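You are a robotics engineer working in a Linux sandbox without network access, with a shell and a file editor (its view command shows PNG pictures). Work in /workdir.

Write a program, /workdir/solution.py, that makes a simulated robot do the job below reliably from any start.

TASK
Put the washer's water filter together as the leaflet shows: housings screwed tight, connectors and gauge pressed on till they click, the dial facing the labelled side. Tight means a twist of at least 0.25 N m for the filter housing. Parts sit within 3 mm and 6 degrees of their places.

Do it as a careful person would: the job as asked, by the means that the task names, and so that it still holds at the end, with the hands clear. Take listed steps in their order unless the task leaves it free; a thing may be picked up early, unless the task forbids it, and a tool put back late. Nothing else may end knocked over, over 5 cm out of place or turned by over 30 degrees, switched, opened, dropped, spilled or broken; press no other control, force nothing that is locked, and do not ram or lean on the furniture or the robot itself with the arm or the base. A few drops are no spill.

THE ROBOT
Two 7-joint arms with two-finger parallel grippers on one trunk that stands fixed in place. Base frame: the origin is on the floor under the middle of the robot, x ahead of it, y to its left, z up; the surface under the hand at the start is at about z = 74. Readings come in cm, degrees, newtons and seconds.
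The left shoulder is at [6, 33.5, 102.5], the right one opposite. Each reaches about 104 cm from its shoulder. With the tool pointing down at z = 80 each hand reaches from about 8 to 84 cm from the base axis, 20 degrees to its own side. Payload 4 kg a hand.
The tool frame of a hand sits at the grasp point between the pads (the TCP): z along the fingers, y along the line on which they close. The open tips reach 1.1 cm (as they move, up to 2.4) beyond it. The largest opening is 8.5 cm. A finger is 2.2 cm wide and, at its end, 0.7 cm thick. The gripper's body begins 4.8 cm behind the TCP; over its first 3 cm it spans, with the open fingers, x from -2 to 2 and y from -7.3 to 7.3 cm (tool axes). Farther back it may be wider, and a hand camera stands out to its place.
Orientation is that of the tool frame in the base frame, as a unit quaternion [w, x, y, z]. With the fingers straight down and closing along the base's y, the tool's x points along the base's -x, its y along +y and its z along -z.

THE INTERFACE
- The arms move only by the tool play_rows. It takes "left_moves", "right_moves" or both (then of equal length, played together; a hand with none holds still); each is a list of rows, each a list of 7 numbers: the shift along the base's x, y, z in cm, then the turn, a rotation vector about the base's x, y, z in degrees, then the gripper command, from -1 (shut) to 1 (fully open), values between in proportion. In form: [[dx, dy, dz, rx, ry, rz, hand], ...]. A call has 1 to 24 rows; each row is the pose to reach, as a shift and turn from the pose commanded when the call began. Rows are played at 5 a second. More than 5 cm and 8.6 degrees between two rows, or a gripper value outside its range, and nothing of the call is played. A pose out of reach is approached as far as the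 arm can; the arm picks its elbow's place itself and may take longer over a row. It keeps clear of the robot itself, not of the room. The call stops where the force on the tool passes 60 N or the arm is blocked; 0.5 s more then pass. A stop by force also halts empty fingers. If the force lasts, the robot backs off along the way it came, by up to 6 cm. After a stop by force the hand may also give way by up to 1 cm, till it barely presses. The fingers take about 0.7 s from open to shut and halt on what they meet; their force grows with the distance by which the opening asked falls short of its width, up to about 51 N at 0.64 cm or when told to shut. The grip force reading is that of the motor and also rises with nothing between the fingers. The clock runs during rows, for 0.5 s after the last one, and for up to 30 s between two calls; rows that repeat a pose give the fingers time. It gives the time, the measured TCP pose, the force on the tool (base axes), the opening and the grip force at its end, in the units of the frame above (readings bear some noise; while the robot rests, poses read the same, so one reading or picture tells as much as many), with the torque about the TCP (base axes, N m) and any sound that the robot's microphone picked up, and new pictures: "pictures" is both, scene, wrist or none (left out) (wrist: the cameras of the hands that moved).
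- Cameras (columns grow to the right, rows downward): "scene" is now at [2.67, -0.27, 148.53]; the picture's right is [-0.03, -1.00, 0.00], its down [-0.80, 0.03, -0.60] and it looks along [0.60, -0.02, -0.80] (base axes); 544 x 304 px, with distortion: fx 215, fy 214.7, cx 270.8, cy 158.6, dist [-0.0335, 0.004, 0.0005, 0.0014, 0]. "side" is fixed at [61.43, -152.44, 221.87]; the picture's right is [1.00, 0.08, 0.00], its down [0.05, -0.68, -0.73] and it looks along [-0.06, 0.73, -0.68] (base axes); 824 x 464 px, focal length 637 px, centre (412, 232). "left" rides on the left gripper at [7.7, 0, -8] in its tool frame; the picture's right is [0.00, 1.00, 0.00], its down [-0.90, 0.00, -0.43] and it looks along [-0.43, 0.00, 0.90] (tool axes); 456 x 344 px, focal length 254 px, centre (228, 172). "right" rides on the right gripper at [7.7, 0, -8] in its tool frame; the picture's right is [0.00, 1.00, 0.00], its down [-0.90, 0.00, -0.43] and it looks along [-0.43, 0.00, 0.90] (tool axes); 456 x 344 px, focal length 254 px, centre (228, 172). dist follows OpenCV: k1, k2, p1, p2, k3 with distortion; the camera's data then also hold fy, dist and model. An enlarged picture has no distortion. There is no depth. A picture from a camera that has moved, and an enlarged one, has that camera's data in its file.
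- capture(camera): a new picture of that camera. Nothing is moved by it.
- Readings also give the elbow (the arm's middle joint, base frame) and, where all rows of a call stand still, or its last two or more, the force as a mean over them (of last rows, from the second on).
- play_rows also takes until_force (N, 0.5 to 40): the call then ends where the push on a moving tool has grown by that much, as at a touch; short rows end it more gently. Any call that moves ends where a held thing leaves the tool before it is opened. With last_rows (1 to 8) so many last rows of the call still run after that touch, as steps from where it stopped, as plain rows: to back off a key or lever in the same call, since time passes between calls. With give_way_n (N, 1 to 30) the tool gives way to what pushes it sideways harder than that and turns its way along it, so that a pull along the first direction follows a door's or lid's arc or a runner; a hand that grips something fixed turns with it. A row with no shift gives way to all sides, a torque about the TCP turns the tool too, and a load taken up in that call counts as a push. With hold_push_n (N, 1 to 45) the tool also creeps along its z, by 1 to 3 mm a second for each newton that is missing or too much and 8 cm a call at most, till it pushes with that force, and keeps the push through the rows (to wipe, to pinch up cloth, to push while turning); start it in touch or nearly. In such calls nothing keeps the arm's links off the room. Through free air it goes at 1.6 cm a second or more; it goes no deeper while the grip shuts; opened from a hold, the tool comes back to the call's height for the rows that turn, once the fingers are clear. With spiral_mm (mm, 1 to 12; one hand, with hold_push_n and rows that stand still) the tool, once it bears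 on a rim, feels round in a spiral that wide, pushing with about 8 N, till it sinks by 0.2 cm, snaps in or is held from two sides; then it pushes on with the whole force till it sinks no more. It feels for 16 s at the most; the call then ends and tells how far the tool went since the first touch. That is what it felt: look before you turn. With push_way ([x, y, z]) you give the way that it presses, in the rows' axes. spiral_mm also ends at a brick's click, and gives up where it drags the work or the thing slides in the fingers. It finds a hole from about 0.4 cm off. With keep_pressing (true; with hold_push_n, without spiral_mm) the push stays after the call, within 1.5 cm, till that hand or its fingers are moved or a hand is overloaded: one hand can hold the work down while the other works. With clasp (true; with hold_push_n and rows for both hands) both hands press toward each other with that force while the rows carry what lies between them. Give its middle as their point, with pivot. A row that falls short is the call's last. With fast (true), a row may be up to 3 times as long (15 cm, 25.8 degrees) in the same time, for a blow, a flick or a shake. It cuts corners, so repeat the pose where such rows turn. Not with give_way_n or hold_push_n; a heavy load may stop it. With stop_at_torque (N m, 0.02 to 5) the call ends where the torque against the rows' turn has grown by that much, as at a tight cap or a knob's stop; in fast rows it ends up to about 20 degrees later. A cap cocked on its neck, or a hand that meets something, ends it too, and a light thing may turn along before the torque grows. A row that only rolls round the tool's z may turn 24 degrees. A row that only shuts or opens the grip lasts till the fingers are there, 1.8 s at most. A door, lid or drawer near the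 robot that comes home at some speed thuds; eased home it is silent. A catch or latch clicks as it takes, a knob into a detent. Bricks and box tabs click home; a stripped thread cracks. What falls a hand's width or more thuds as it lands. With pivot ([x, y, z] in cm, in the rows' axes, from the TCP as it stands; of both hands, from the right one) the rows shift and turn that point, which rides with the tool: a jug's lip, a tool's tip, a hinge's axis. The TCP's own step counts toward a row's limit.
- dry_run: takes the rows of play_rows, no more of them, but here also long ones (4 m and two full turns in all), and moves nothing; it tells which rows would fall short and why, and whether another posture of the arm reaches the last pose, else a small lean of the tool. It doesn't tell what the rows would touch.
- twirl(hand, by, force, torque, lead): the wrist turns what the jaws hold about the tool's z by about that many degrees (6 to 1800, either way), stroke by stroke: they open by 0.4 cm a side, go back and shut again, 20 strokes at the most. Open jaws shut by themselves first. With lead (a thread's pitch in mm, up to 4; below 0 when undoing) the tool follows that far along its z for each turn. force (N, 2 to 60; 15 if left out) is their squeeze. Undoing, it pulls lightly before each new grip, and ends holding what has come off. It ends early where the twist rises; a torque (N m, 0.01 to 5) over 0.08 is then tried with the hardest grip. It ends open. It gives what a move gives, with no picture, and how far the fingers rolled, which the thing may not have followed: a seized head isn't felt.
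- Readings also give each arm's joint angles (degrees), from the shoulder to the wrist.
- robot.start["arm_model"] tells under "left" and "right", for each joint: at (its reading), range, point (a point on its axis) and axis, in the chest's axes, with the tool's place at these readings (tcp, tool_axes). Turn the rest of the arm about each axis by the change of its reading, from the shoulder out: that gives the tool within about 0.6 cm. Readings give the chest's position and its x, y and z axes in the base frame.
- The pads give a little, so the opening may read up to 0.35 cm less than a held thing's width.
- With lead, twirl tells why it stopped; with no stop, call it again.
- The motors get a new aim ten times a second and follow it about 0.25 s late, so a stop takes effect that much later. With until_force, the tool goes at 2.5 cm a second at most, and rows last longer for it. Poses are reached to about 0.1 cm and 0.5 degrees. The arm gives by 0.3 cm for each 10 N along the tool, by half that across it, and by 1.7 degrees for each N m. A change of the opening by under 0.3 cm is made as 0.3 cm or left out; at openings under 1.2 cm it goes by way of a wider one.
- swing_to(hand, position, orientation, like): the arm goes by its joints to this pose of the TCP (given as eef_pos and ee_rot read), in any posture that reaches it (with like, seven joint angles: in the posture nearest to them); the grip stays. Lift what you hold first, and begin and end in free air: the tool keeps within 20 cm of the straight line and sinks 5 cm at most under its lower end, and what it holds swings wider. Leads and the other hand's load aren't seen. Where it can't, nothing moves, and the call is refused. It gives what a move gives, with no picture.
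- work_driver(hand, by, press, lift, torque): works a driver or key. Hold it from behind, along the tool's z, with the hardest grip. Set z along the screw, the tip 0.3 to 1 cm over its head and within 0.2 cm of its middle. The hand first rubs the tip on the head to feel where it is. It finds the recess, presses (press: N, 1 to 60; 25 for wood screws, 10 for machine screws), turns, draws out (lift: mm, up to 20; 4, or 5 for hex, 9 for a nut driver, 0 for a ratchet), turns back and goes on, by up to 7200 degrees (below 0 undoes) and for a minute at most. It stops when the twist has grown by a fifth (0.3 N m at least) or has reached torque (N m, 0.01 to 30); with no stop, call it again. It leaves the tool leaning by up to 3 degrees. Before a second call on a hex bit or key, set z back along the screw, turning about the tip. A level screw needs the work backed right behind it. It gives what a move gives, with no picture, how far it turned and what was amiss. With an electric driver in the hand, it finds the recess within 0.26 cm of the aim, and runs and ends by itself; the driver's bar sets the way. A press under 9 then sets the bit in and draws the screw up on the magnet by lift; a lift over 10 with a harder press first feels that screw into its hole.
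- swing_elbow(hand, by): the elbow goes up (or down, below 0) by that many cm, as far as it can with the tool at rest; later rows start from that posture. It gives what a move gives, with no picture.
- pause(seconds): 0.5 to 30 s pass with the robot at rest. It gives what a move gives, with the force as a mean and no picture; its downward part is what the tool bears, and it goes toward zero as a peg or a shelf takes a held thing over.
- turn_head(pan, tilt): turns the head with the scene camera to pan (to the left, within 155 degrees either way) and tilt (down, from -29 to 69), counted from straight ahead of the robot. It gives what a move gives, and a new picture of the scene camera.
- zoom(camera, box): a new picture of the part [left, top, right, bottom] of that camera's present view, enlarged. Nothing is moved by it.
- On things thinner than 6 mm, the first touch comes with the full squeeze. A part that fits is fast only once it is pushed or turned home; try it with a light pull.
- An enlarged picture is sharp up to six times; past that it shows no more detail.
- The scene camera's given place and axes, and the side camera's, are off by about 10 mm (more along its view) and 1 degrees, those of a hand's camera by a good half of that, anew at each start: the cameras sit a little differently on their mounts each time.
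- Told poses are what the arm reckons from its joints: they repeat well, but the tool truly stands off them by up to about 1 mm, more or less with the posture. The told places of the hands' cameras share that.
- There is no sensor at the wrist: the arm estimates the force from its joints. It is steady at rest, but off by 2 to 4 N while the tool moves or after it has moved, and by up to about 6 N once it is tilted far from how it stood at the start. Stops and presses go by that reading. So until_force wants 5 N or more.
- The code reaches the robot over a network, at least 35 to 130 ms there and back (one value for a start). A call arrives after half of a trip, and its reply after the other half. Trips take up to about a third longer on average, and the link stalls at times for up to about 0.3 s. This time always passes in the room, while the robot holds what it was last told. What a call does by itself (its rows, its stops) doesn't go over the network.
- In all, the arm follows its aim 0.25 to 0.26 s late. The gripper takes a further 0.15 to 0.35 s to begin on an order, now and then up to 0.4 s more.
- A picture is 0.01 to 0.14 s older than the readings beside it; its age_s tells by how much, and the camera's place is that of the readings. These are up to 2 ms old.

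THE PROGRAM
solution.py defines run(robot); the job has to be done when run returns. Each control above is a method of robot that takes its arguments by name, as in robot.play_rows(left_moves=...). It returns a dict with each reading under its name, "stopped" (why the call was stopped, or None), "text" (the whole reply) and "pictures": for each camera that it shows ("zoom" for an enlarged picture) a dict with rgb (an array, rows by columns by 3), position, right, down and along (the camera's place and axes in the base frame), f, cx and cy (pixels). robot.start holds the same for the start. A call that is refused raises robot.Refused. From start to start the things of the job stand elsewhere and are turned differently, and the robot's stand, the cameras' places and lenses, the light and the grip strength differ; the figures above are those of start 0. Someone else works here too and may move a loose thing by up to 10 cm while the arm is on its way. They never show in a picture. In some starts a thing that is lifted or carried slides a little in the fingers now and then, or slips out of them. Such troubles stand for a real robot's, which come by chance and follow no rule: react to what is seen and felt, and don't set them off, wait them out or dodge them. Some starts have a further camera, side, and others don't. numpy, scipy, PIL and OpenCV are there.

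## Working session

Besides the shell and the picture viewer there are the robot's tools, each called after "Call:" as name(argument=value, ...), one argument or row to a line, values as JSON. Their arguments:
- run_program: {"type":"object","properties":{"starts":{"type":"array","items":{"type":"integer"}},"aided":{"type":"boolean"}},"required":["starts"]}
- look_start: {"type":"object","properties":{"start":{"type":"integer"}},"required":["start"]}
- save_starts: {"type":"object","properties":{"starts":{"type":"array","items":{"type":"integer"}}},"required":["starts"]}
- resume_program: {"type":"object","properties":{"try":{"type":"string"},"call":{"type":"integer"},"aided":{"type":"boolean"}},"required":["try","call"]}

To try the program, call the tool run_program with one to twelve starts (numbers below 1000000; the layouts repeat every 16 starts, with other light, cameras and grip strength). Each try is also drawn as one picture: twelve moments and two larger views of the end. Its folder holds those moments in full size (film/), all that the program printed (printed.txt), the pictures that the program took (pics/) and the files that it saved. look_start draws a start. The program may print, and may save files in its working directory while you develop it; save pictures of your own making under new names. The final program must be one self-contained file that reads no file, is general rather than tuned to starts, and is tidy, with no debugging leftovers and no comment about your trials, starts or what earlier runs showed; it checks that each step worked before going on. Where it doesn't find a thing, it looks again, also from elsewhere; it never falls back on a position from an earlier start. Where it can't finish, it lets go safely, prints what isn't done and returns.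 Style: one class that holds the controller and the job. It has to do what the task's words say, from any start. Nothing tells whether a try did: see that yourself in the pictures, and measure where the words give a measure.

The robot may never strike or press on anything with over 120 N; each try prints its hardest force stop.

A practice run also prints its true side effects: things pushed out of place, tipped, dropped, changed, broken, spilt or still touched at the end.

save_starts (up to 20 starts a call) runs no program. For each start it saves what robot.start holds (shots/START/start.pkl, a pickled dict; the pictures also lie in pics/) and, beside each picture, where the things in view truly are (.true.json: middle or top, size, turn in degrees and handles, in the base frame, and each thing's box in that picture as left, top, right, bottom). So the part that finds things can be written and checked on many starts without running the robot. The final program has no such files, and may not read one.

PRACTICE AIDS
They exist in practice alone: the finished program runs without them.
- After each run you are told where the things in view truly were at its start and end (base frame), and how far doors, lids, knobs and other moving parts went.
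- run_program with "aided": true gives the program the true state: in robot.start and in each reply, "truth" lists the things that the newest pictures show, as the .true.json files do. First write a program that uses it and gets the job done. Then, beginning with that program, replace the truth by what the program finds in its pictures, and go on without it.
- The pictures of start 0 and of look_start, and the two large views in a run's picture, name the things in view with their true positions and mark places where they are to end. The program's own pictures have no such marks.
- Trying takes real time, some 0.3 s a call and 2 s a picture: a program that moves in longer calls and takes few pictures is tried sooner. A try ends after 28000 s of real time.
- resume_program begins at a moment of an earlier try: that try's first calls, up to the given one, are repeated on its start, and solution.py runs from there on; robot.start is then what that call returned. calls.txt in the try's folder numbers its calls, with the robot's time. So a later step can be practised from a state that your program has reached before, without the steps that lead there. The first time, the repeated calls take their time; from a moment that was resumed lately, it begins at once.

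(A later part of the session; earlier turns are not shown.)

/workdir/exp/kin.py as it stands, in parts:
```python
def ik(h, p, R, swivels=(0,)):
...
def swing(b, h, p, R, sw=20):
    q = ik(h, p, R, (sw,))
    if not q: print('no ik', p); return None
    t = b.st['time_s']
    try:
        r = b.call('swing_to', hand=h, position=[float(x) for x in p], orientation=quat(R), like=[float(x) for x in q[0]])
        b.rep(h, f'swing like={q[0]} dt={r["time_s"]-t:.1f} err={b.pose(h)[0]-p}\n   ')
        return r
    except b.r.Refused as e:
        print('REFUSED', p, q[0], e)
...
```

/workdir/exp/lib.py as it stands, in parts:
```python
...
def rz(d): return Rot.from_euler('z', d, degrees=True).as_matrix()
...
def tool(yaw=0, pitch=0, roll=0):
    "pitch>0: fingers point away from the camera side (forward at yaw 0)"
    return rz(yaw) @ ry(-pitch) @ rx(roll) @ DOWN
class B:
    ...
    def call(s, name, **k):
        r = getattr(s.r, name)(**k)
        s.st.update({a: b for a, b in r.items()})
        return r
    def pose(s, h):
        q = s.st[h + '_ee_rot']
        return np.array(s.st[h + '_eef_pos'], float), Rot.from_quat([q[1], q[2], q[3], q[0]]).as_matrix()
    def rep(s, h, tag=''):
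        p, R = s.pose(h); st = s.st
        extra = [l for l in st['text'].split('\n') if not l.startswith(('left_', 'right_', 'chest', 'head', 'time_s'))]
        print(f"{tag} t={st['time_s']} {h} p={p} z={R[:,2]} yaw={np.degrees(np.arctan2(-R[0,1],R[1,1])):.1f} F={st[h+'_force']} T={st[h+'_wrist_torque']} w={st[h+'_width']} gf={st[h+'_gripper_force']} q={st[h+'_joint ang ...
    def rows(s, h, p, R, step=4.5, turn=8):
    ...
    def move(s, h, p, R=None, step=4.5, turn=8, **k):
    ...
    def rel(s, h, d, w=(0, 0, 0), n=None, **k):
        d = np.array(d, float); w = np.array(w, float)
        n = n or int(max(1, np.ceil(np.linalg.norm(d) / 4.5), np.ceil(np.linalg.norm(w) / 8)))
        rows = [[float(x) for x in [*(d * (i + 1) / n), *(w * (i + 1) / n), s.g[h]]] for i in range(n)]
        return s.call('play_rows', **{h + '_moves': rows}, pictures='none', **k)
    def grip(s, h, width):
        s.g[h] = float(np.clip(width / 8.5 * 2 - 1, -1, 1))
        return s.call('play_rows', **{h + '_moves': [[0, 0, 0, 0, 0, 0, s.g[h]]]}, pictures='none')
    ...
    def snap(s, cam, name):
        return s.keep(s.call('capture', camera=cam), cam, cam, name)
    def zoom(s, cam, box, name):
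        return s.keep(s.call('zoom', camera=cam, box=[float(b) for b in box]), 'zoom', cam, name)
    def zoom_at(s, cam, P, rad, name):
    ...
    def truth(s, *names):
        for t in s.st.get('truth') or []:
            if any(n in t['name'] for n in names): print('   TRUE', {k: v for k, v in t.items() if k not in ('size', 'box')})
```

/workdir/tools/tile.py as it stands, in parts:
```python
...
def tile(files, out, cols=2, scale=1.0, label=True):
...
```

View /workdir/view/a.png

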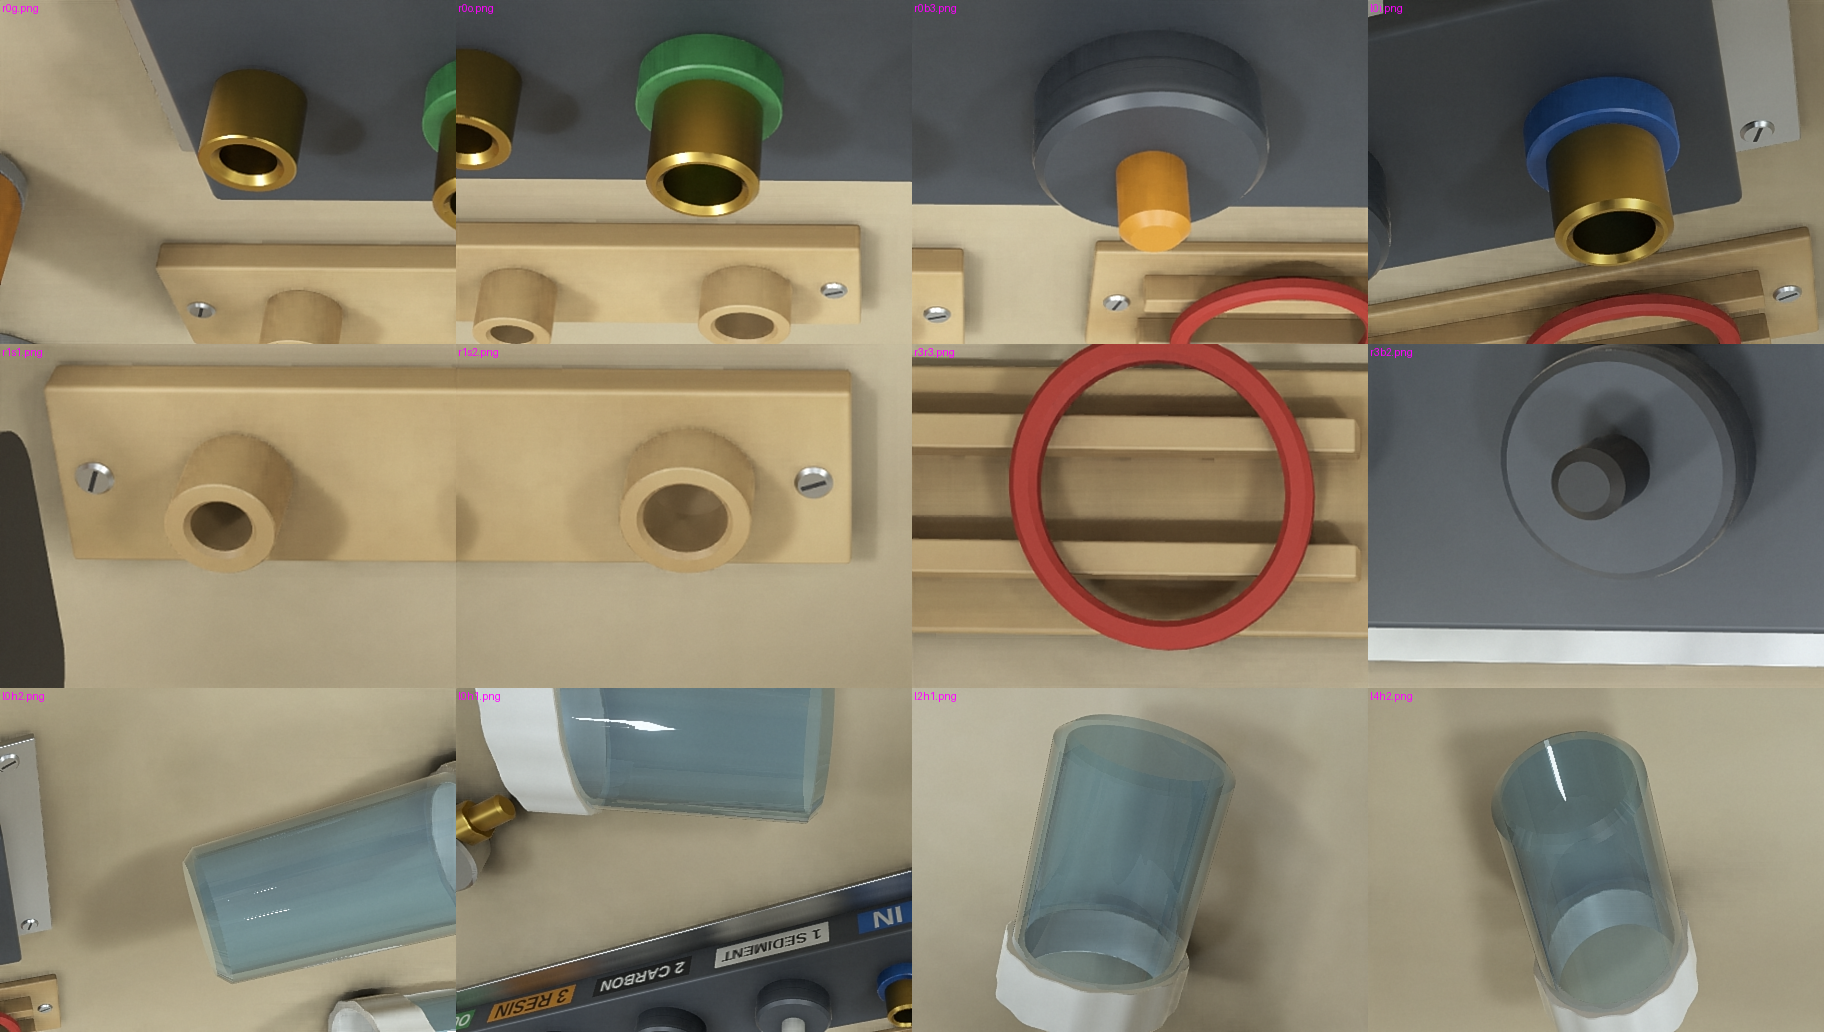

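```bash
cd /workdir; cat > tools/meas.py <<'EOF'
"""offline: fit dimensions of convex turned pieces to many pictures"""
import pickle, cv2, numpy as np
from scipy.spatial.transform import Rotation as Rot
from scipy.ndimage import map_coordinates, gaussian_filter1d
np.set_printoptions(precision=3, suppress=True, linewidth=200)
ANG=np.linspace(0,2*np.pi,72,endpoint=False)
def cam(pic, d):
    A=np.array([pic['right'],pic['down'],pic['along']]); A=Rot.from_matrix(A).as_matrix(); c=np.array(pic['position'])
    return Rot.from_rotvec(np.radians(d[3:6])).as_matrix().T@A, c+A.T@d[:3], pic['f']*(1+(d[6]/100 if len(d)>6 else 0)), np.array([pic['cx'],pic['cy']])
def proj(C,X):
    q=(X-C[1])@C[0].T; return q[:,:2]/q[:,2:]*C[2]+C[3]
def pts(piece):
    o,R,prof=piece[:3]; prof=np.array(prof,float)
    L=np.stack([np.outer(prof[:,1],np.cos(ANG)),np.outer(prof[:,1],np.sin(ANG)),np.repeat(prof[:,:1],len(ANG),1)],-1).reshape(-1,3)
    return L@np.asarray(R).T+o
def inside(piece,X,eps=0.03):
    o,R,prof=piece[:3]; prof=np.array(prof,float); L=(X-o)@np.asarray(R)
    z=L[...,2]; return (z>prof[0,0]+eps)&(z<prof[-1,0]-eps)&(np.hypot(L[...,0],L[...,1])<np.interp(z,prof[:,0],prof[:,1])-eps)
def outline(pieces,k,C,shape,step=4):
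    X=pts(pieces[k]); 
    if ((X-C[1])@C[0][2]).min()<1: return None
    uv=proj(C,X); h=cv2.convexHull(uv.astype(np.float32),returnPoints=False)[:,0]
    h=np.r_[h,h[0]]; seg=np.diff(uv[h],axis=0); L=np.linalg.norm(seg,axis=1); cum=np.r_[0,np.cumsum(L)]
    s=np.linspace(0,cum[-1],int(np.clip(cum[-1]/step,16,120)),endpoint=False); i=np.clip(np.searchsorted(cum,s,'right')-1,0,len(L)-1); t=((s-cum[i])/np.maximum(L[i],1e-9))[:,None]
    a,b=h[i],h[i+1]; P=X[a]*(1-t)+X[b]*t; n=np.c_[seg[i,1],-seg[i,0]]/np.maximum(L[i],1e-9)[:,None]
    p=proj(C,P); n*=np.sign(np.mean(np.sum((p-p.mean(0))*n,1)))
    d=C[1]-P; d/=np.linalg.norm(d,axis=1)[:,None]; ray=P[:,None]+d[:,None]*np.r_[0,np.geomspace(.05,10,40)][None,:,None]
    ok=(p[:,0]>3)&(p[:,0]<shape[1]-4)&(p[:,1]>3)&(p[:,1]<shape[0]-4)
    for j,q in enumerate(pieces):
        if j!=k: ok&=~inside(q,ray).any(1)
    return a[ok],b[ok],t[ok],n[ok]
def feat(rgb):
    lab=cv2.cvtColor(rgb.astype(np.float32)/255,cv2.COLOR_RGB2Lab); return lab*np.array([.6,1,1],np.float32)
def search(F,p,n,w):
    s=np.arange(-w-2,w+2.01,.5); xy=(p[:,None]+n[:,None]*s[None,:,None]-.5).astype(np.float32)
    tn=np.c_[-n[:,1],n[:,0]].astype(np.float32)[:,None]
    prof=sum(cv2.remap(F,*(xy+k*tn).transpose(2,0,1),cv2.INTER_LINEAR,borderMode=cv2.BORDER_REPLICATE) for k in(-1,0,1))/3
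    g=np.linalg.norm(gaussian_filter1d(prof,1.5,axis=1,order=1),axis=2)*2
    sc=g*np.exp(-.5*(s/w)**2*2); sc[:,:2]=0; sc[:,-2:]=0
    sc[:,1:-1]*=(g[:,1:-1]>=g[:,2:])&(g[:,1:-1]>=g[:,:-2])
    j=np.clip(sc.argmax(1),1,len(s)-2); r=np.arange(len(p)); a,b,c=g[r,j-1],g[r,j],g[r,j+1]
    return s[j]+.25*np.clip((a-c)/np.minimum(a-2*b+c,-1e-6),-1,1), np.where(sc[r,j]>0,b,0)
def fit(pics,model,P,sig,widths=(.5,.3,.2,.12,.08,.06),draw=None,perview=None):
    """model(P,pic)->pieces ; P dict of values; sig dict of prior sigmas of free values"""
    P=dict(P); keys=list(sig); P0=dict(P)
    def C(P,p):
        d=np.array([P.get(f"{p['cam']}{i}",0) for i in range(7)]); c=cam(p,d)
        return c[0],c[1]+np.array([P.get(f"{p.get('grp')}_{i}",0) for i in range(3)]),c[2],c[3]
    for p in pics: p.setdefault('F',feat(p['rgb']))
    for w in widths:
        obs=[]
        for p in pics:
            c=C(P,p); pcs=model(P,p); o=[]
            for k in range(len(pcs)):
                if len(pcs[k])>3 and not pcs[k][3]: continue
                ol=outline(pcs,k,c,p['rgb'].shape)
                if ol is None or len(ol[0])<3: continue
                a,b,t,n=ol; X=pts(pcs[k]); X=X[a]*(1-t)+X[b]*t; uv=proj(c,X); sc=c[2]/np.mean((X-c[1])@c[0][2])
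                d,g=search(p['F'],uv,n,max(w*sc,1.5)); o.append((k,a,b,t,n,uv+n*d[:,None],np.clip(g/3,0,1),sc))
            obs.append(o)
        def res1(P,p,o):
            c=C(P,p); pcs=model(P,p); r=[np.zeros(0)]
            for k,a,b,t,n,tg,g,sc in o:
                X=pts(pcs[k]); r.append(np.sum((proj(c,X[a]*(1-t)+X[b]*t)-tg)*n,1)/sc)
            return np.concatenate(r)
        def res(P): return np.concatenate([res1(P,p,o) for p,o in zip(pics,obs)])
        G=np.concatenate([x[6] for o in obs for x in o]); r=res(P)
        J=np.stack([(res({**P,k:P[k]+1e-3})-r)/1e-3 for k in keys],1); dx=np.zeros(len(keys)); S=np.array([1/sig[k]**2 for k in keys]); off=np.array([P[k]-P0[k] for k in keys])
        for it in range(10):
            W=G/(1+((r+J@dx)/(w/4))**2)/0.05**2
            H=J.T@(J*W[:,None])+np.diag(S); dx=-np.linalg.solve(H,J.T@(W*r)+S*off)
        for k,d in zip(keys,dx): P[k]+=d
        print('w',w,'n',len(r),'med|r|',round(float(np.median(abs(r+J@dx))),4))
    if draw is not None:
        for p in pics:
            im=cv2.resize(p['rgb'],None,fx=2,fy=2,interpolation=cv2.INTER_CUBIC); c=C(P,p); pcs=model(P,p)
            for k in range(len(pcs)):
                ol=outline(pcs,k,c,p['rgb'].shape)
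                if ol is None: continue
                a,b,t,n=ol; X=pts(pcs[k])
                for u in proj(c,X[a]*(1-t)+X[b]*t): cv2.circle(im,tuple((u*2*8-4).astype(int)),10,(255,0,255),-1,cv2.LINE_AA,3)
            draw[p['name']]=im
    return P
EOF
cat > tools/m1.py <<'EOF'
import sys; sys.path.insert(0,'tools')
from meas import *; from tile import tile
pics=[p for p in pickle.load(open('runs/004_start0/shots.pkl','rb')) if 'h' not in p['name'][2:]]
for p in pics: p['grp']=p['name'][:2]
I=np.eye(3)
def model(P,p):
    x=P['x']; pcs=[]
    for k in '123':
        o=np.array([x,P['yb'+k],0]); pcs.append((o,I,[(P['zb'],P['rs']),(P['zs']-P['cs'],P['rs']),(P['zs'],P['rs']-P['cs'])],k!='2' or P['fine']))
        pcs.append((o,I,[(P['z0'],P['rb']),(P['zb']-P['cb'],P['rb']),(P['zb'],P['rb']-P['cb'])],P['fine']))
    for k in 'io':
        o=np.array([x,P['y'+k],0]); pcs.append((o,I,[(P['z0'],P['rc']),(P['zc'],P['rc'])]))
        pcs.append((o,I,[(P['zc'],P['rp']),(P['zp']-P['cp'],P['rp']),(P['zp'],P['rp']-P['cp'])]))
    o=np.array([x,P['yg'],0]); pcs.append((o,I,[(P['z0'],P['rg']),(P['zg']-P['cp'],P['rg']),(P['zg'],P['rg']-P['cp'])]))
    for k,y in enumerate((-6.7,10.7)):
        o=np.array([P[f'rx{k}'],P[f'ry{k}'],0]); pcs.append((o,I,[(75.2,P['rr']-.12),(75.32,P['rr']),(75.58,P['rr']),(75.7,P['rr']-.12)]))
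    return pcs
P=dict(fine=0,x=55.5,yb1=5,yb2=-3,yb3=-11,yi=11.5,yo=-17.5,yg=-22,z0=77,zb=78.6,zs=80.4,rs=.7,cs=.2,rb=2.2,cb=.2,rc=1.4,zc=77.8,rp=1.0,zp=80,cp=.1,rg=.9,zg=79,rx0=67.5,ry0=-6.7,rx1=67.5,ry1=10.7,rr=2.75)
sig={k:1 for k in P if k not in('fine','cs','cb','cp','rb')}
for k in ('rs','rc','rp','rg','rr'): sig[k]=.02
for c in('left','right'):
    for i in range(6): P[f'{c}{i}']=0; sig[f'{c}{i}']=.6
D={}
P=fit([p for p in pics if len(p['name'])==2],model,P,sig,widths=(1.2,1,.8,.6,.5,.4,.3,.2),draw=D)
print({k:round(float(v),2) for k,v in P.items()})
tile([D[k] for k in list(D)[:6]],'view/a.png',2)
pickle.dump(P,open('view/P.pkl','wb'))
EOF
time python3 tools/m1.py
```

```text
w 1.2 n 1524 med|r| 0.1302
w 1 n 1460 med|r| 0.0492
w 0.8 n 1499 med|r| 0.0392
w 0.6 n 1514 med|r| 0.0348
w 0.5 n 1524 med|r| 0.0341
w 0.4 n 1526 med|r| 0.0331
w 0.3 n 1528 med|r| 0.0333
w 0.2 n 1527 med|r| 0.0318
{'fine': 0.0, 'x': 55.99, 'yb1': 5.14, 'yb2': -3.0, 'yb3': -11.21, 'yi': 11.51, 'yo': -17.57, 'yg': -22.11, 'z0': 76.83, 'zb': 78.36, 'zs': 79.82, 'rs': 0.64, 'cs': 0.2, 'rb': 2.2, 'cb': 0.2, 'rc': 1.4, 'zc': 77.58, 'rp': 0.99, 'zp': 78.95, 'cp': 0.1, 'rg': 0.86, 'zg': 77.93, 'rx0': 67.49, 'ry0': -6.68, 'rx1': 67.46, 'ry1': 10.69, 'rr': 2.74, 'left0': -0.36, 'left1': -0.86, 'left2': 0.96, 'left3': -0.66, 'left4': 0.67, 'left5': -0.11, 'right0': -0.19, 'right1': 0.16, 'right2': 0.27, 'right3': -0.29, 'right4': -0.13, 'right5': -0.66}
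real	0m4.124s
user	0m4.851s
sys	0m0.205s
```

View /workdir/view/a.png

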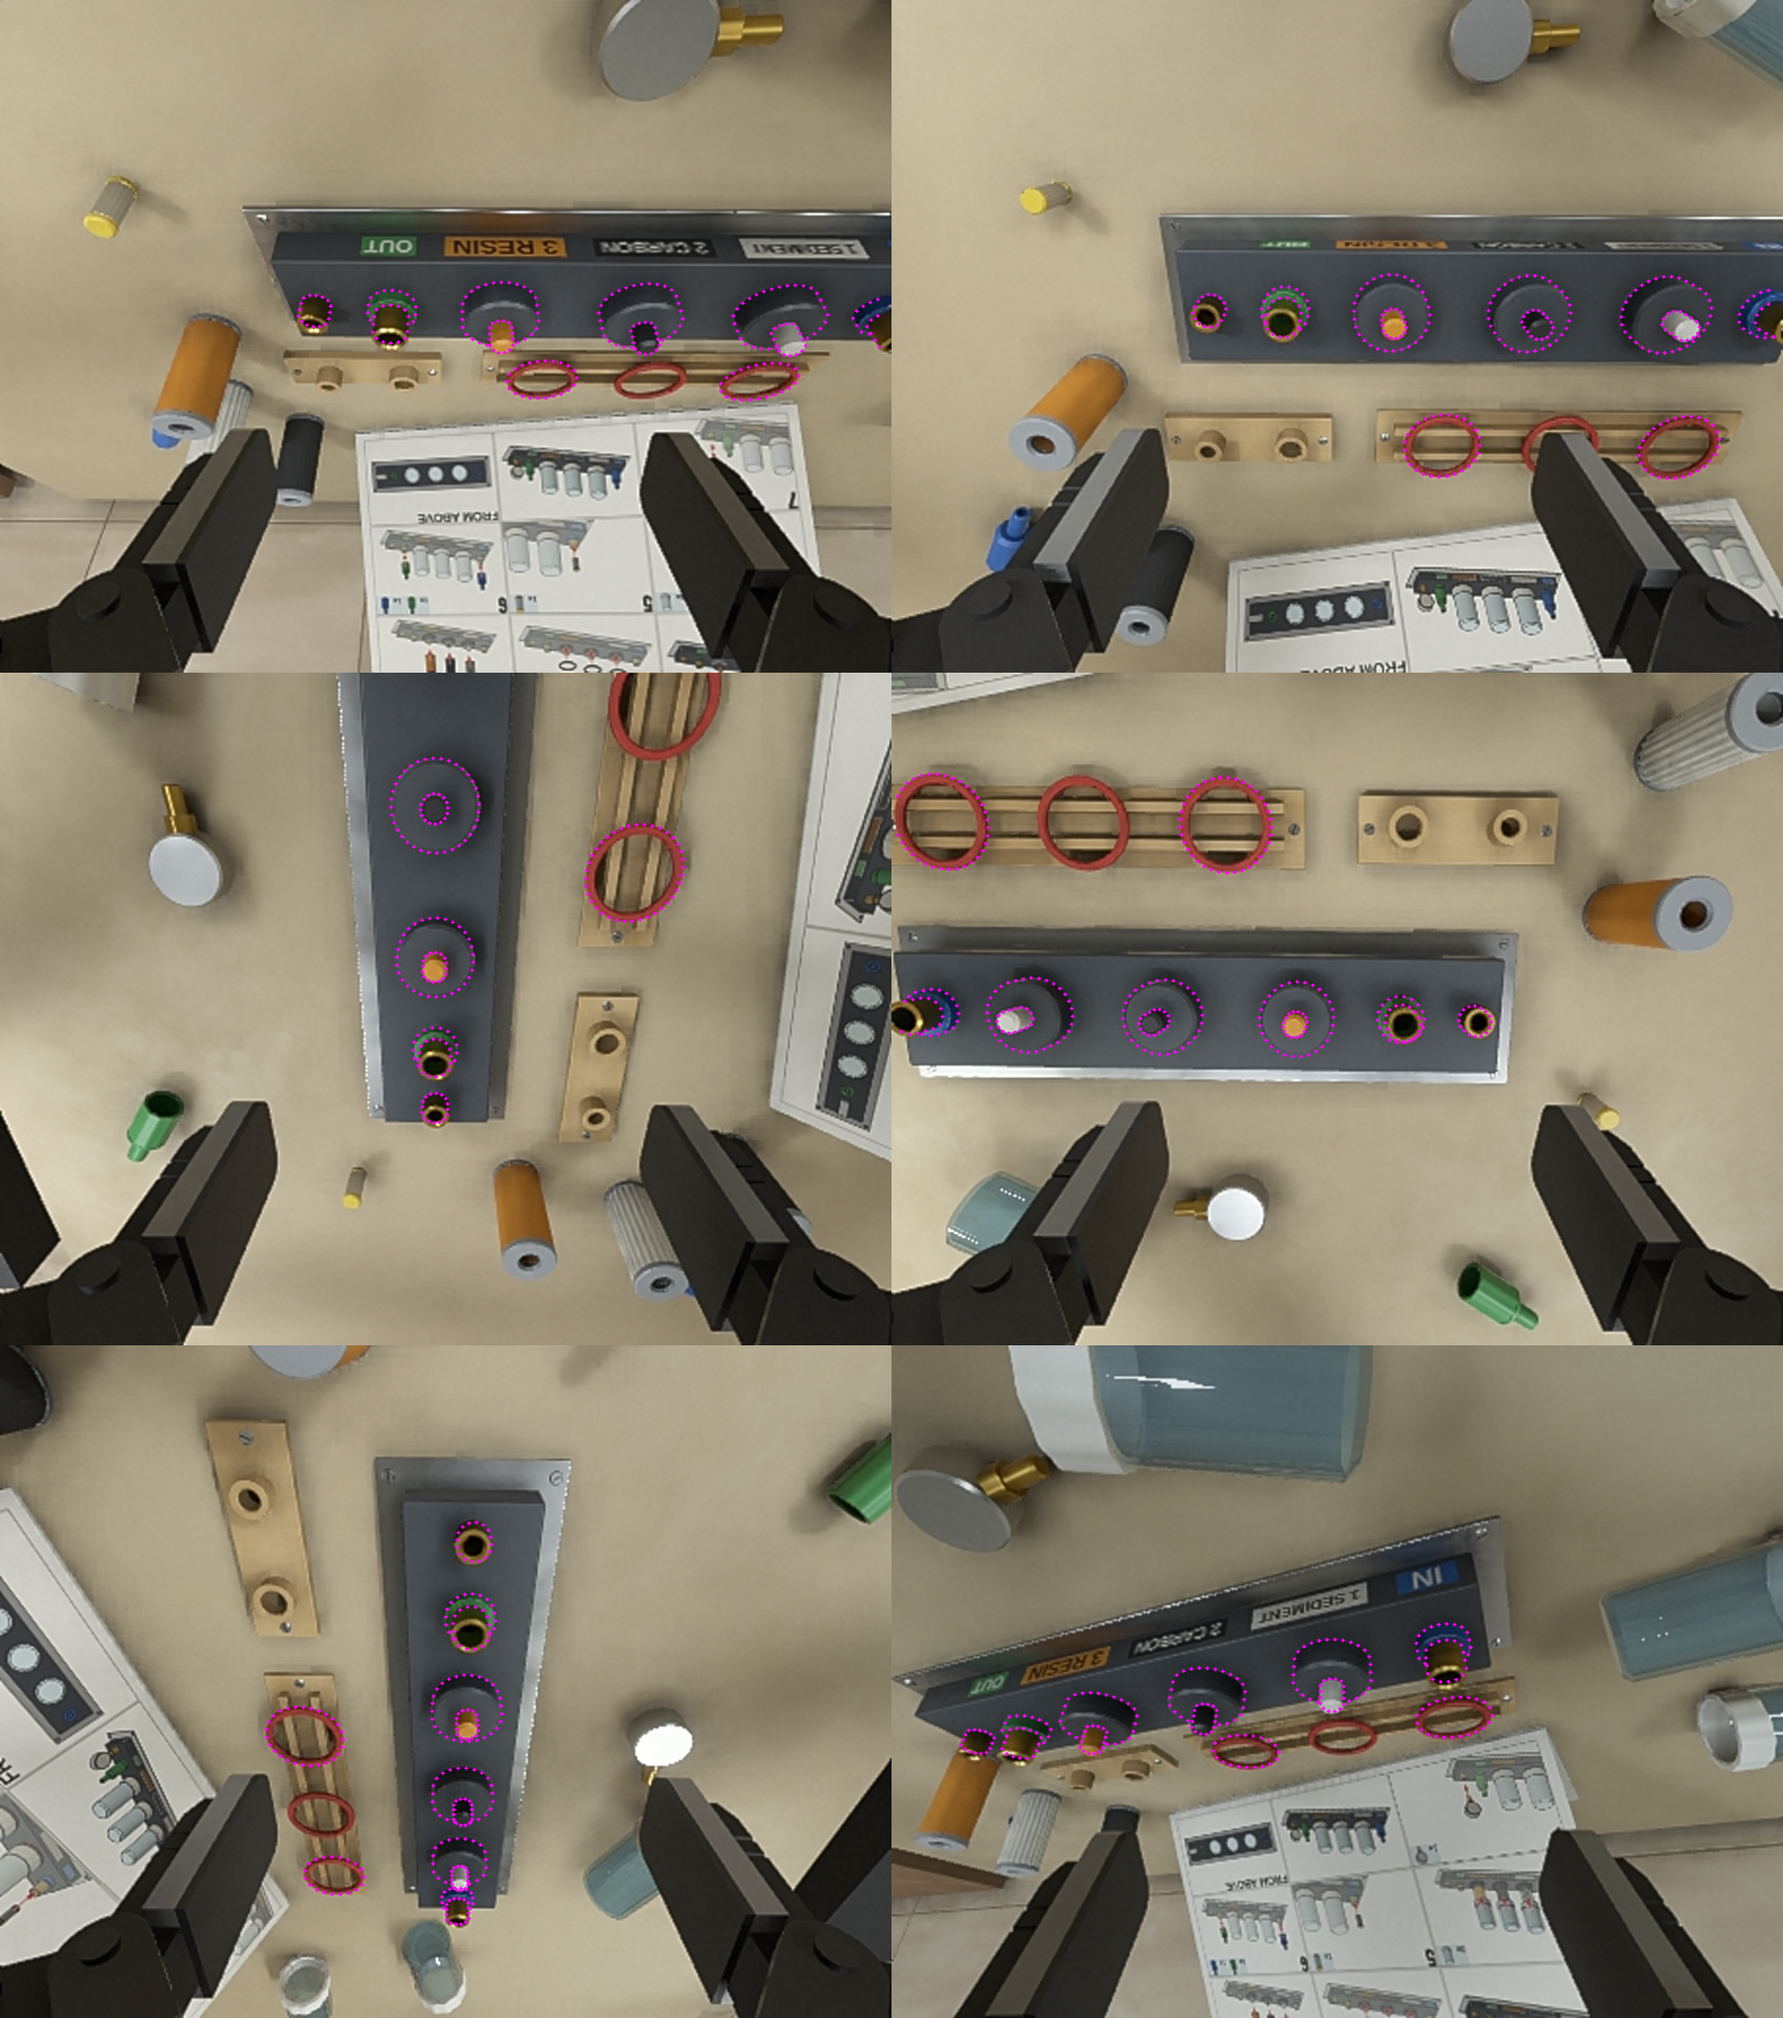

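```bash
cd /workdir; cat > tools/m2.py <<'EOF'
exec(open('tools/m1.py').read().split('D={}')[0])
P=pickle.load(open('view/P.pkl','rb')); P.update(zp=79.3,zg=78.3,fine=1)
model0=model
def model(P,p):
    pcs=model0(P,p); x=P['x']
    for k in 'io': pcs.append((np.array([x,P['y'+k],0]),I,[(P['zp']-.001,P['rh']),(P['zp'],P['rh'])],0))
    for k in '12':
        o=np.array([P['sx'],P['sy'+k],0]); pcs.append((o,I,[(P['sz0'],P['sr'+k]),(P['sz'+k],P['sr'+k])]))
        pcs.append((o,I,[(P['sz'+k]-.1,P['sh'+k]),(P['sz'+k]-.099,P['sh'+k])],0))
    return pcs
P.update(rh=.8,sx=67.5,sy1=-23.6,sy2=-17.6,sz0=74.6,sr1=.95,sr2=1.15,sz1=76,sz2=75.7,sh1=.55,sh2=.75)
sig={k:.3 for k in P if k not in('fine','cp','rh','sh1','sh2')}
for k in('cs','cb'): sig[k]=.02
for g in set(p['grp'] for p in pics):
    for i in range(3): P[f'{g}_{i}']=0; sig[f'{g}_{i}']=.01
D={}
P=fit(pics,model,P,sig,widths=(.4,.3,.2,.2,.15,.12,.1,.08,.06),draw=D)
print({k:round(float(v),3) for k,v in P.items()})
tile([cv2.resize(D[k],None,fx=.5,fy=.5,interpolation=cv2.INTER_AREA) for k in ('r0g','r0o','r0b3','l0i','r1s1','r1s2')],'view/a.png',3)
pickle.dump(P,open('view/P2.pkl','wb'))
EOF
time python3 tools/m2.py
```

```text
w 0.4 n 11106 med|r| 0.0206
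w 0.3 n 10997 med|r| 0.0144
w 0.2 n 11034 med|r| 0.0112
w 0.2 n 11076 med|r| 0.0108
w 0.15 n 11090 med|r| 0.0099
w 0.12 n 11097 med|r| 0.0094
w 0.1 n 11100 med|r| 0.0093
w 0.08 n 11102 med|r| 0.0092
w 0.06 n 11102 med|r| 0.0092
{'fine': 1.0, 'x': 56.012, 'yb1': 5.158, 'yb2': -3.015, 'yb3': -11.193, 'yi': 11.543, 'yo': -17.571, 'yg': -22.156, 'z0': 76.745, 'zb': 78.313, 'zs': 79.809, 'rs': 0.649, 'cs': 0.206, 'rb': 2.184, 'cb': 0.22, 'rc': 1.395, 'zc': 77.534, 'rp': 1.043, 'zp': 79.29, 'cp': 0.1, 'rg': 0.894, 'zg': 78.376, 'rx0': 67.489, 'ry0': -6.703, 'rx1': 67.489, 'ry1': 10.66, 'rr': 2.747, 'left0': -0.293, 'left1': -0.842, 'left2': 1.023, 'left3': -0.586, 'left4': 0.579, 'left5': -0.041, 'right0': -0.174, 'right1': 0.158, 'right2': 0.271, 'right3': -0.29, 'right4': -0.159, 'right5': -0.516, 'rh': 0.8, 'sx': 67.486, 'sy1': -23.753, 'sy2': -17.775, 'sz0': 74.829, 'sr1': 0.992, 'sr2': 1.195, 'sz1': 75.509, 'sz2': 75.305, 'sh1': 0.55, 'sh2': 0.75, 'l3_0': 0.004, 'l3_1': 0.021, 'l3_2': 0.004, 'l2_0': 0.038, 'l2_1': -0.029, 'l2_2': 0.02, 'l0_0': -0.011, 'l0_1': 0.06, 'l0_2': -0.054, 'r2_0': -0.013, 'r2_1': -0.003, 'r2_2': 0.001, 'l4_0': 0.062, 'l4_1': -0.022, 'l4_2': -0.012, 'r4_0': -0.033, 'r4_1': 0.014, 'r4_2': 0.012, 'r1_0': -0.041, 'r1_1': 0.013, 'r1_2': -0.017, 'l1_0': 0.045, 'l1_1': -0.026, 'l1_2': 0.021, 'r0_0': -0.01, 'r0_1': -0.03, 'r0_2': -0.014, 'r3_0': -0.041, 'r3_1': 0.003, 'r3_2': 0.003}
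real	0m26.686s
user	0m27.860s
sys	0m0.277s
```

View /workdir/view/a.png

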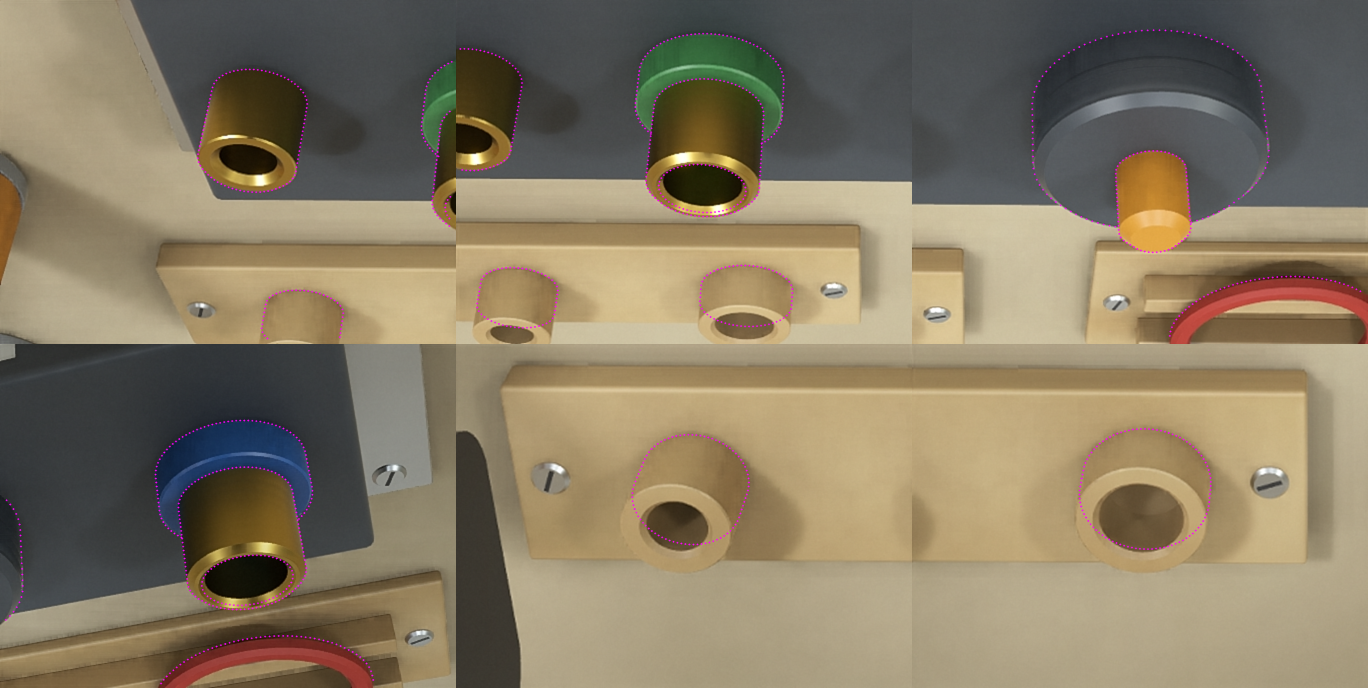

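```bash
cd /workdir
cat >> exp/kin.py <<'EOF'
def swivel(b, h):
    side = 1 if h == 'left' else -1
    p, R = b.pose(h); S = np.array([6, 33.5 * side, 102.48]); u = p - 30.95 * R[:, 2] - S; u /= np.linalg.norm(u)
    up = np.array([0, 0, 1.]) - u[2] * u; up /= np.linalg.norm(up); out = np.cross(up, u) * side; E = np.array(b.st[h + '_elbow']) - S
    return np.degrees(np.arctan2(E @ out, E @ up))
def go(b, h, p, R, **k):
    "straight line, J7 interpolated"
    side = 1 if h == 'left' else -1
    p0, R0 = b.pose(h); p = np.array(p, float); sw = swivel(b, h)
    q0 = np.array(b.st[h + '_joint angles']); q1 = ik(h, p, R, (sw,))
    ax = np.cross(R0[:, 2], R[:, 2]); ang = np.arctan2(np.linalg.norm(ax), R0[:, 2] @ R[:, 2]); ax = ax / max(np.linalg.norm(ax), 1e-9) * ang
    M = (Rot.from_rotvec(ax).as_matrix() @ R0).T @ R; roll = np.degrees(np.arctan2(M[1, 0], M[0, 0]))
    if q1:
        want = (q1[0][6] - q0[6]) * side; roll += 360 * round((want - roll) / 360)
    n = int(max(1, np.ceil(np.linalg.norm(p - p0) / 4.5), np.ceil(np.hypot(np.degrees(ang), roll) / 8)))
    poses = [(p0 + (p - p0) * t, Rot.from_rotvec(ax * t).as_matrix() @ R0 @ rz(roll * t)) for t in np.arange(1, n + 1) / n]
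    for i in range(0, n, 20):
        rows = [[float(x) for x in [*(a - p0), *np.degrees(Rot.from_matrix(A @ R0.T).as_rotvec()), b.g[h]]] for a, A in poses[i:i + 20]]
        r = b.call('play_rows', **{h + '_moves': rows}, pictures='none', **k)
        p0, R0 = poses[i:i + 20][-1]
        if r['stopped']: break
    e = b.pose(h)
    print(f'   go {h} err={e[0]-p} {np.degrees(Rot.from_matrix(e[1]@R.T).as_rotvec())} swivel {sw:.0f}->{swivel(b,h):.0f} q={r[h+"_joint angles"]} {r["stopped"]}', [l for l in r['text'].split('\n') if 'reach' in l])
    return r
def tip(w): return 1.1 + np.sqrt(5.75 ** 2 - (w / 2 - .55) ** 2) - 4.4
EOF
sed -i "s/ q={st\[h+'_joint angles'\]} stop/ stop/; s/if not l.startswith(('left_', 'right_', 'chest', 'head', 'time_s'))/if not l.startswith(('left_', 'right_', 'chest', 'head', 'time_s', 'left joints', 'right joints'))/" exp/lib.py
cat > exp/e3.py <<'EOF'
def run(robot):
    b = B(robot); h = 'right'
    go(b, 'left', [40, 38, 105], tool(20))
    b.snap('scene', 's0')
    go(b, h, [42, -18, 79], tool(0))
    for w in (8.5, 5.5, 2.5):
        b.grip(h, w)
        b.move(h, [42, -18, 74.6 + tip(w)], tool(0)); b.rep(h, 'pre')
        b.rel(h, [0, 0, -1.5], n=12, until_force=6); b.rep(h, f'touch {w} expect {74+tip(w):.2f}')
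        b.rel(h, [0, 0, 2]); b.rep(h, 'back')
    b.grip(h, 6.8)
    go(b, h, [50, -12, 90], tool(-45)); R = tool(-90)
    go(b, h, [67.5, -6.7, 85], R)
    go(b, h, [67.5, -6.7, 75.05 + tip(5.4)], R); b.rep(h)
    for w in (5.7, 5.35):
        b.grip(h, w); b.rep(h, f'grip {w}'); b.truth('ring')
    b.rel(h, [0, 0, 7]); b.rep(h); b.truth('ring'); b.snap(h, 'ring_held')
    go(b, h, [56, -11.2, 84], R); b.snap(h, 'ring_over')
    go(b, h, [56, -11.2, 76.85 + tip(5.4)], R, until_force=6); b.rep(h); b.snap(h, 'ring_down')
    b.grip(h, 6.8); b.rel(h, [0, 0, 10]); b.rep(h); b.snap(h, 'ring_done'); b.snap('scene', 's1'); b.truth('ring')
    go(b, h, [60, -20, 95], R); go(b, h, [62.5, -31.5, 95], R); b.snap(h, 'cart_see')
    b.zoom_at(h, [62.5, -31.5, 78], 6, 'cart_z')
    go(b, h, [62.5, -31.5, 81.5], R); b.grip(h, 0); b.rep(h, 'cart grip')
    b.rel(h, [0, 0, 12]); b.rep(h); b.snap(h, 'cart_held'); b.truth('resin')
    go(b, h, [56, -11.2, 92], R); go(b, h, [56, -11.2, 88], R); b.snap(h, 'cart_over'); b.truth('resin')
    b.rel(h, [0, 0, -3.5], n=14, until_force=8); b.rep(h, 'cart down'); b.truth('resin')
    b.grip(h, 6); b.rel(h, [0, 0, 10]); b.snap(h, 'cart_done'); b.snap('scene', 's2'); b.truth('resin', 'ring')
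    b.zoom('side', [330, 130, 520, 330], 'side')
EOF
cat exp/lib.py exp/kin.py exp/e3.py > solution.py
```

```text
(no output)
```

Call:
run_program(
  starts=[0],
  aided=true,
)

```text
start 0: the program ran to its end; ended at 58 s after 48 calls; force stops 0; side effects: none; picture: runs/005_start0/film.png
truly, at the start (base frame, cm): sealing ring middle [67.5, 10.7, 75.4], turned -90.0 degrees; sediment cartridge middle [72.0, -33.7, 78.0], turned 159.0 degrees; sealing ring middle [67.5, 2.0, 75.4], turned -90.0 degrees; carbon cartridge middle [78.9, -28.6, 78.0], turned -29.0 degrees; sealing ring middle [67.5, -6.7, 75.4], turned -90.0 degrees; resin cartridge middle [62.5, -31.5, 78.0], turned -56.0 degrees; mesh strainer middle [49.5, -31.3, 75.6], turned 34.0 degrees; filter housing middle [40.3, 6.8, 76.8], turned 65.0 degrees; filter housing middle [58.2, 25.2, 76.8], turned -79.0 degrees; filter housing middle [73.2, 33.5, 76.8], turned 87.0 degrees; inlet connector middle [77.0, -41.1, 75.4], turned 151.0 degrees; outlet connector middle [34.4, -26.0, 75.4], turned -124.0 degrees; pressure gauge middle [41.5, -5.4, 75.0], turned 3.0 degrees; leaflet middle [86.5, -1.4, 87.3], turned -79.0 degrees
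truly, at the end (base frame, cm): sealing ring middle [67.5, 10.7, 75.4], turned -90.0 degrees; sediment cartridge middle [72.0, -33.7, 78.0], turned 159.0 degrees; sealing ring middle [67.5, 2.0, 75.4], turned -90.0 degrees; carbon cartridge middle [78.9, -28.6, 78.0], turned -29.0 degrees; sealing ring middle [67.6, -6.7, 75.4], turned -85.0 degrees; resin cartridge middle [56.0, -11.2, 82.3], turned -53.0 degrees; mesh strainer middle [49.5, -31.3, 75.6], turned 34.0 degrees; filter housing middle [40.3, 6.8, 76.8], turned 65.0 degrees; filter housing middle [58.2, 25.2, 76.8], turned -79.0 degrees; filter housing middle [73.2, 33.5, 76.8], turned 87.0 degrees; inlet connector middle [77.0, -41.1, 75.4], turned 151.0 degrees; outlet connector middle [34.4, -26.0, 75.4], turned -124.0 degrees; pressure gauge middle [41.5, -5.4, 75.0], turned 3.0 degrees; leaflet middle [86.5, -1.4, 87.3], turned -79.0 degrees
5, 10.7, 75.4], 'yaw': -90.0, 'tilt': 0, 'foot_top_z': [75.2, 75.7]}
   TRUE {'name': 'sealing ring', 'centre': [67.5, 2.0, 75.4], 'yaw': -90.0, 'tilt': 0, 'foot_top_z': [75.2, 75.7]}
   TRUE {'name': 'sealing ring', 'centre': [67.6, -6.7, 75.4], 'yaw': -85.0, 'tilt': 0, 'foot_top_z': [75.2, 75.7]}
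   go right err=[-0.05  0.03  0.06] [-0.    0.16  0.32] swivel 22->23 q=[-2.5, 41.4, -31.5, 69.8, 21.0, 74.4, 62.1] None []
   go right err=[0.   0.07 0.01] [-0.08 -0.08 -0.32] swivel 23->23 q=[-13.5, 42.6, -30.7, 67.3, 21.0, 75.3, 74.0] None []
   go right err=[ 0.03 -0.08 -0.02] [-0.08 -0.24  0.08] swivel 23->23 q=[-13.8, 51.2, -28.9, 77.9, 26.8, 57.3, 69.7] None []
cart grip t=45.8 right p=[ 62.54 -31.59  81.49] z=[ 0. -0. -1.] yaw=-89.9 F=[-1.2, 0.7, 0.1] T=[-0.12, -0.09, -0.04] w=3.78 gf=51.3 stop=None []
 t=47.7 right p=[ 62.52 -31.62  93.44] z=[ 0. -0. -1.] yaw=-89.9 F=[-0.6, -0.4, -1.3] T=[-0.03, -0.08, -0.09] w=3.78 gf=50.7 stop=None []
   TRUE {'name': 'resin cartridge', 'centre': [62.5, -31.5, 89.9], 'yaw': -56.0, 'tilt': 0, 'foot_top_z': [85.9, 93.9]}
   go right err=[ 0.08 -0.13  0.1 ] [ 0.   -0.16 -0.16] swivel 23->22 q=[6.9, 41.6, -30.8, 75.2, 21.4, 68.8, 50.9] None []
   go right err=[-0.07  0.05 -0.02] [-0.16  0.32 -0.16] swivel 22->22 q=[7.5, 44.3, -29.7, 78.2, 22.7, 63.7, 49.6] None []
   TRUE {'name': 'resin cartridge', 'centre': [55.9, -11.0, 84.5], 'yaw': -54.0, 'tilt': 1, 'foot_top_z': [80.4, 88.5]}
cart down t=54.3 right p=[ 56.03 -11.19  85.82] z=[-0.   -0.01 -1.  ] yaw=-90.2 F=[-0.5, -1.4, 0.4] T=[-0.2, -0.26, -0.01] w=3.71 gf=50.7 stop=stopped in row 12 (right hand): the force on the tool changed by as much as was asked; the commanded pose now lies on the row's line, as far along as the tool got ["stopped in row 12 (right hand): the force on the tool changed by as much as was asked; the commanded pose now lies on the row's line, as far along as the tool got"]
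   TRUE {'name': 'resin cartridge', 'centre': [56.0, -11.1, 82.3], 'yaw': -53.0, 'tilt': 1, 'foot_top_z': [78.3, 86.4]}
   TRUE {'name': 'sealing ring', 'centre': [67.5, 10.7, 75.4], 'yaw': -90.0, 'tilt': 0, 'foot_top_z': [75.2, 75.7]}
   TRUE {'name': 'sealing ring', 'centre': [67.5, 2.0, 75.4], 'yaw': -90.0, 'tilt': 0, 'foot_top_z': [75.2, 75.7]}
   TRUE {'name': 'sealing ring', 'centre': [67.6, -6.7, 75.4], 'yaw': -85.0, 'tilt': 0, 'foot_top_z': [75.2, 75.7]}
   TRUE {'name': 'resin cartridge', 'centre': [56.0, -11.2, 82.3], 'yaw': -53.0, 'tilt': 0, 'foot_top_z': [78.3, 86.3]}
```

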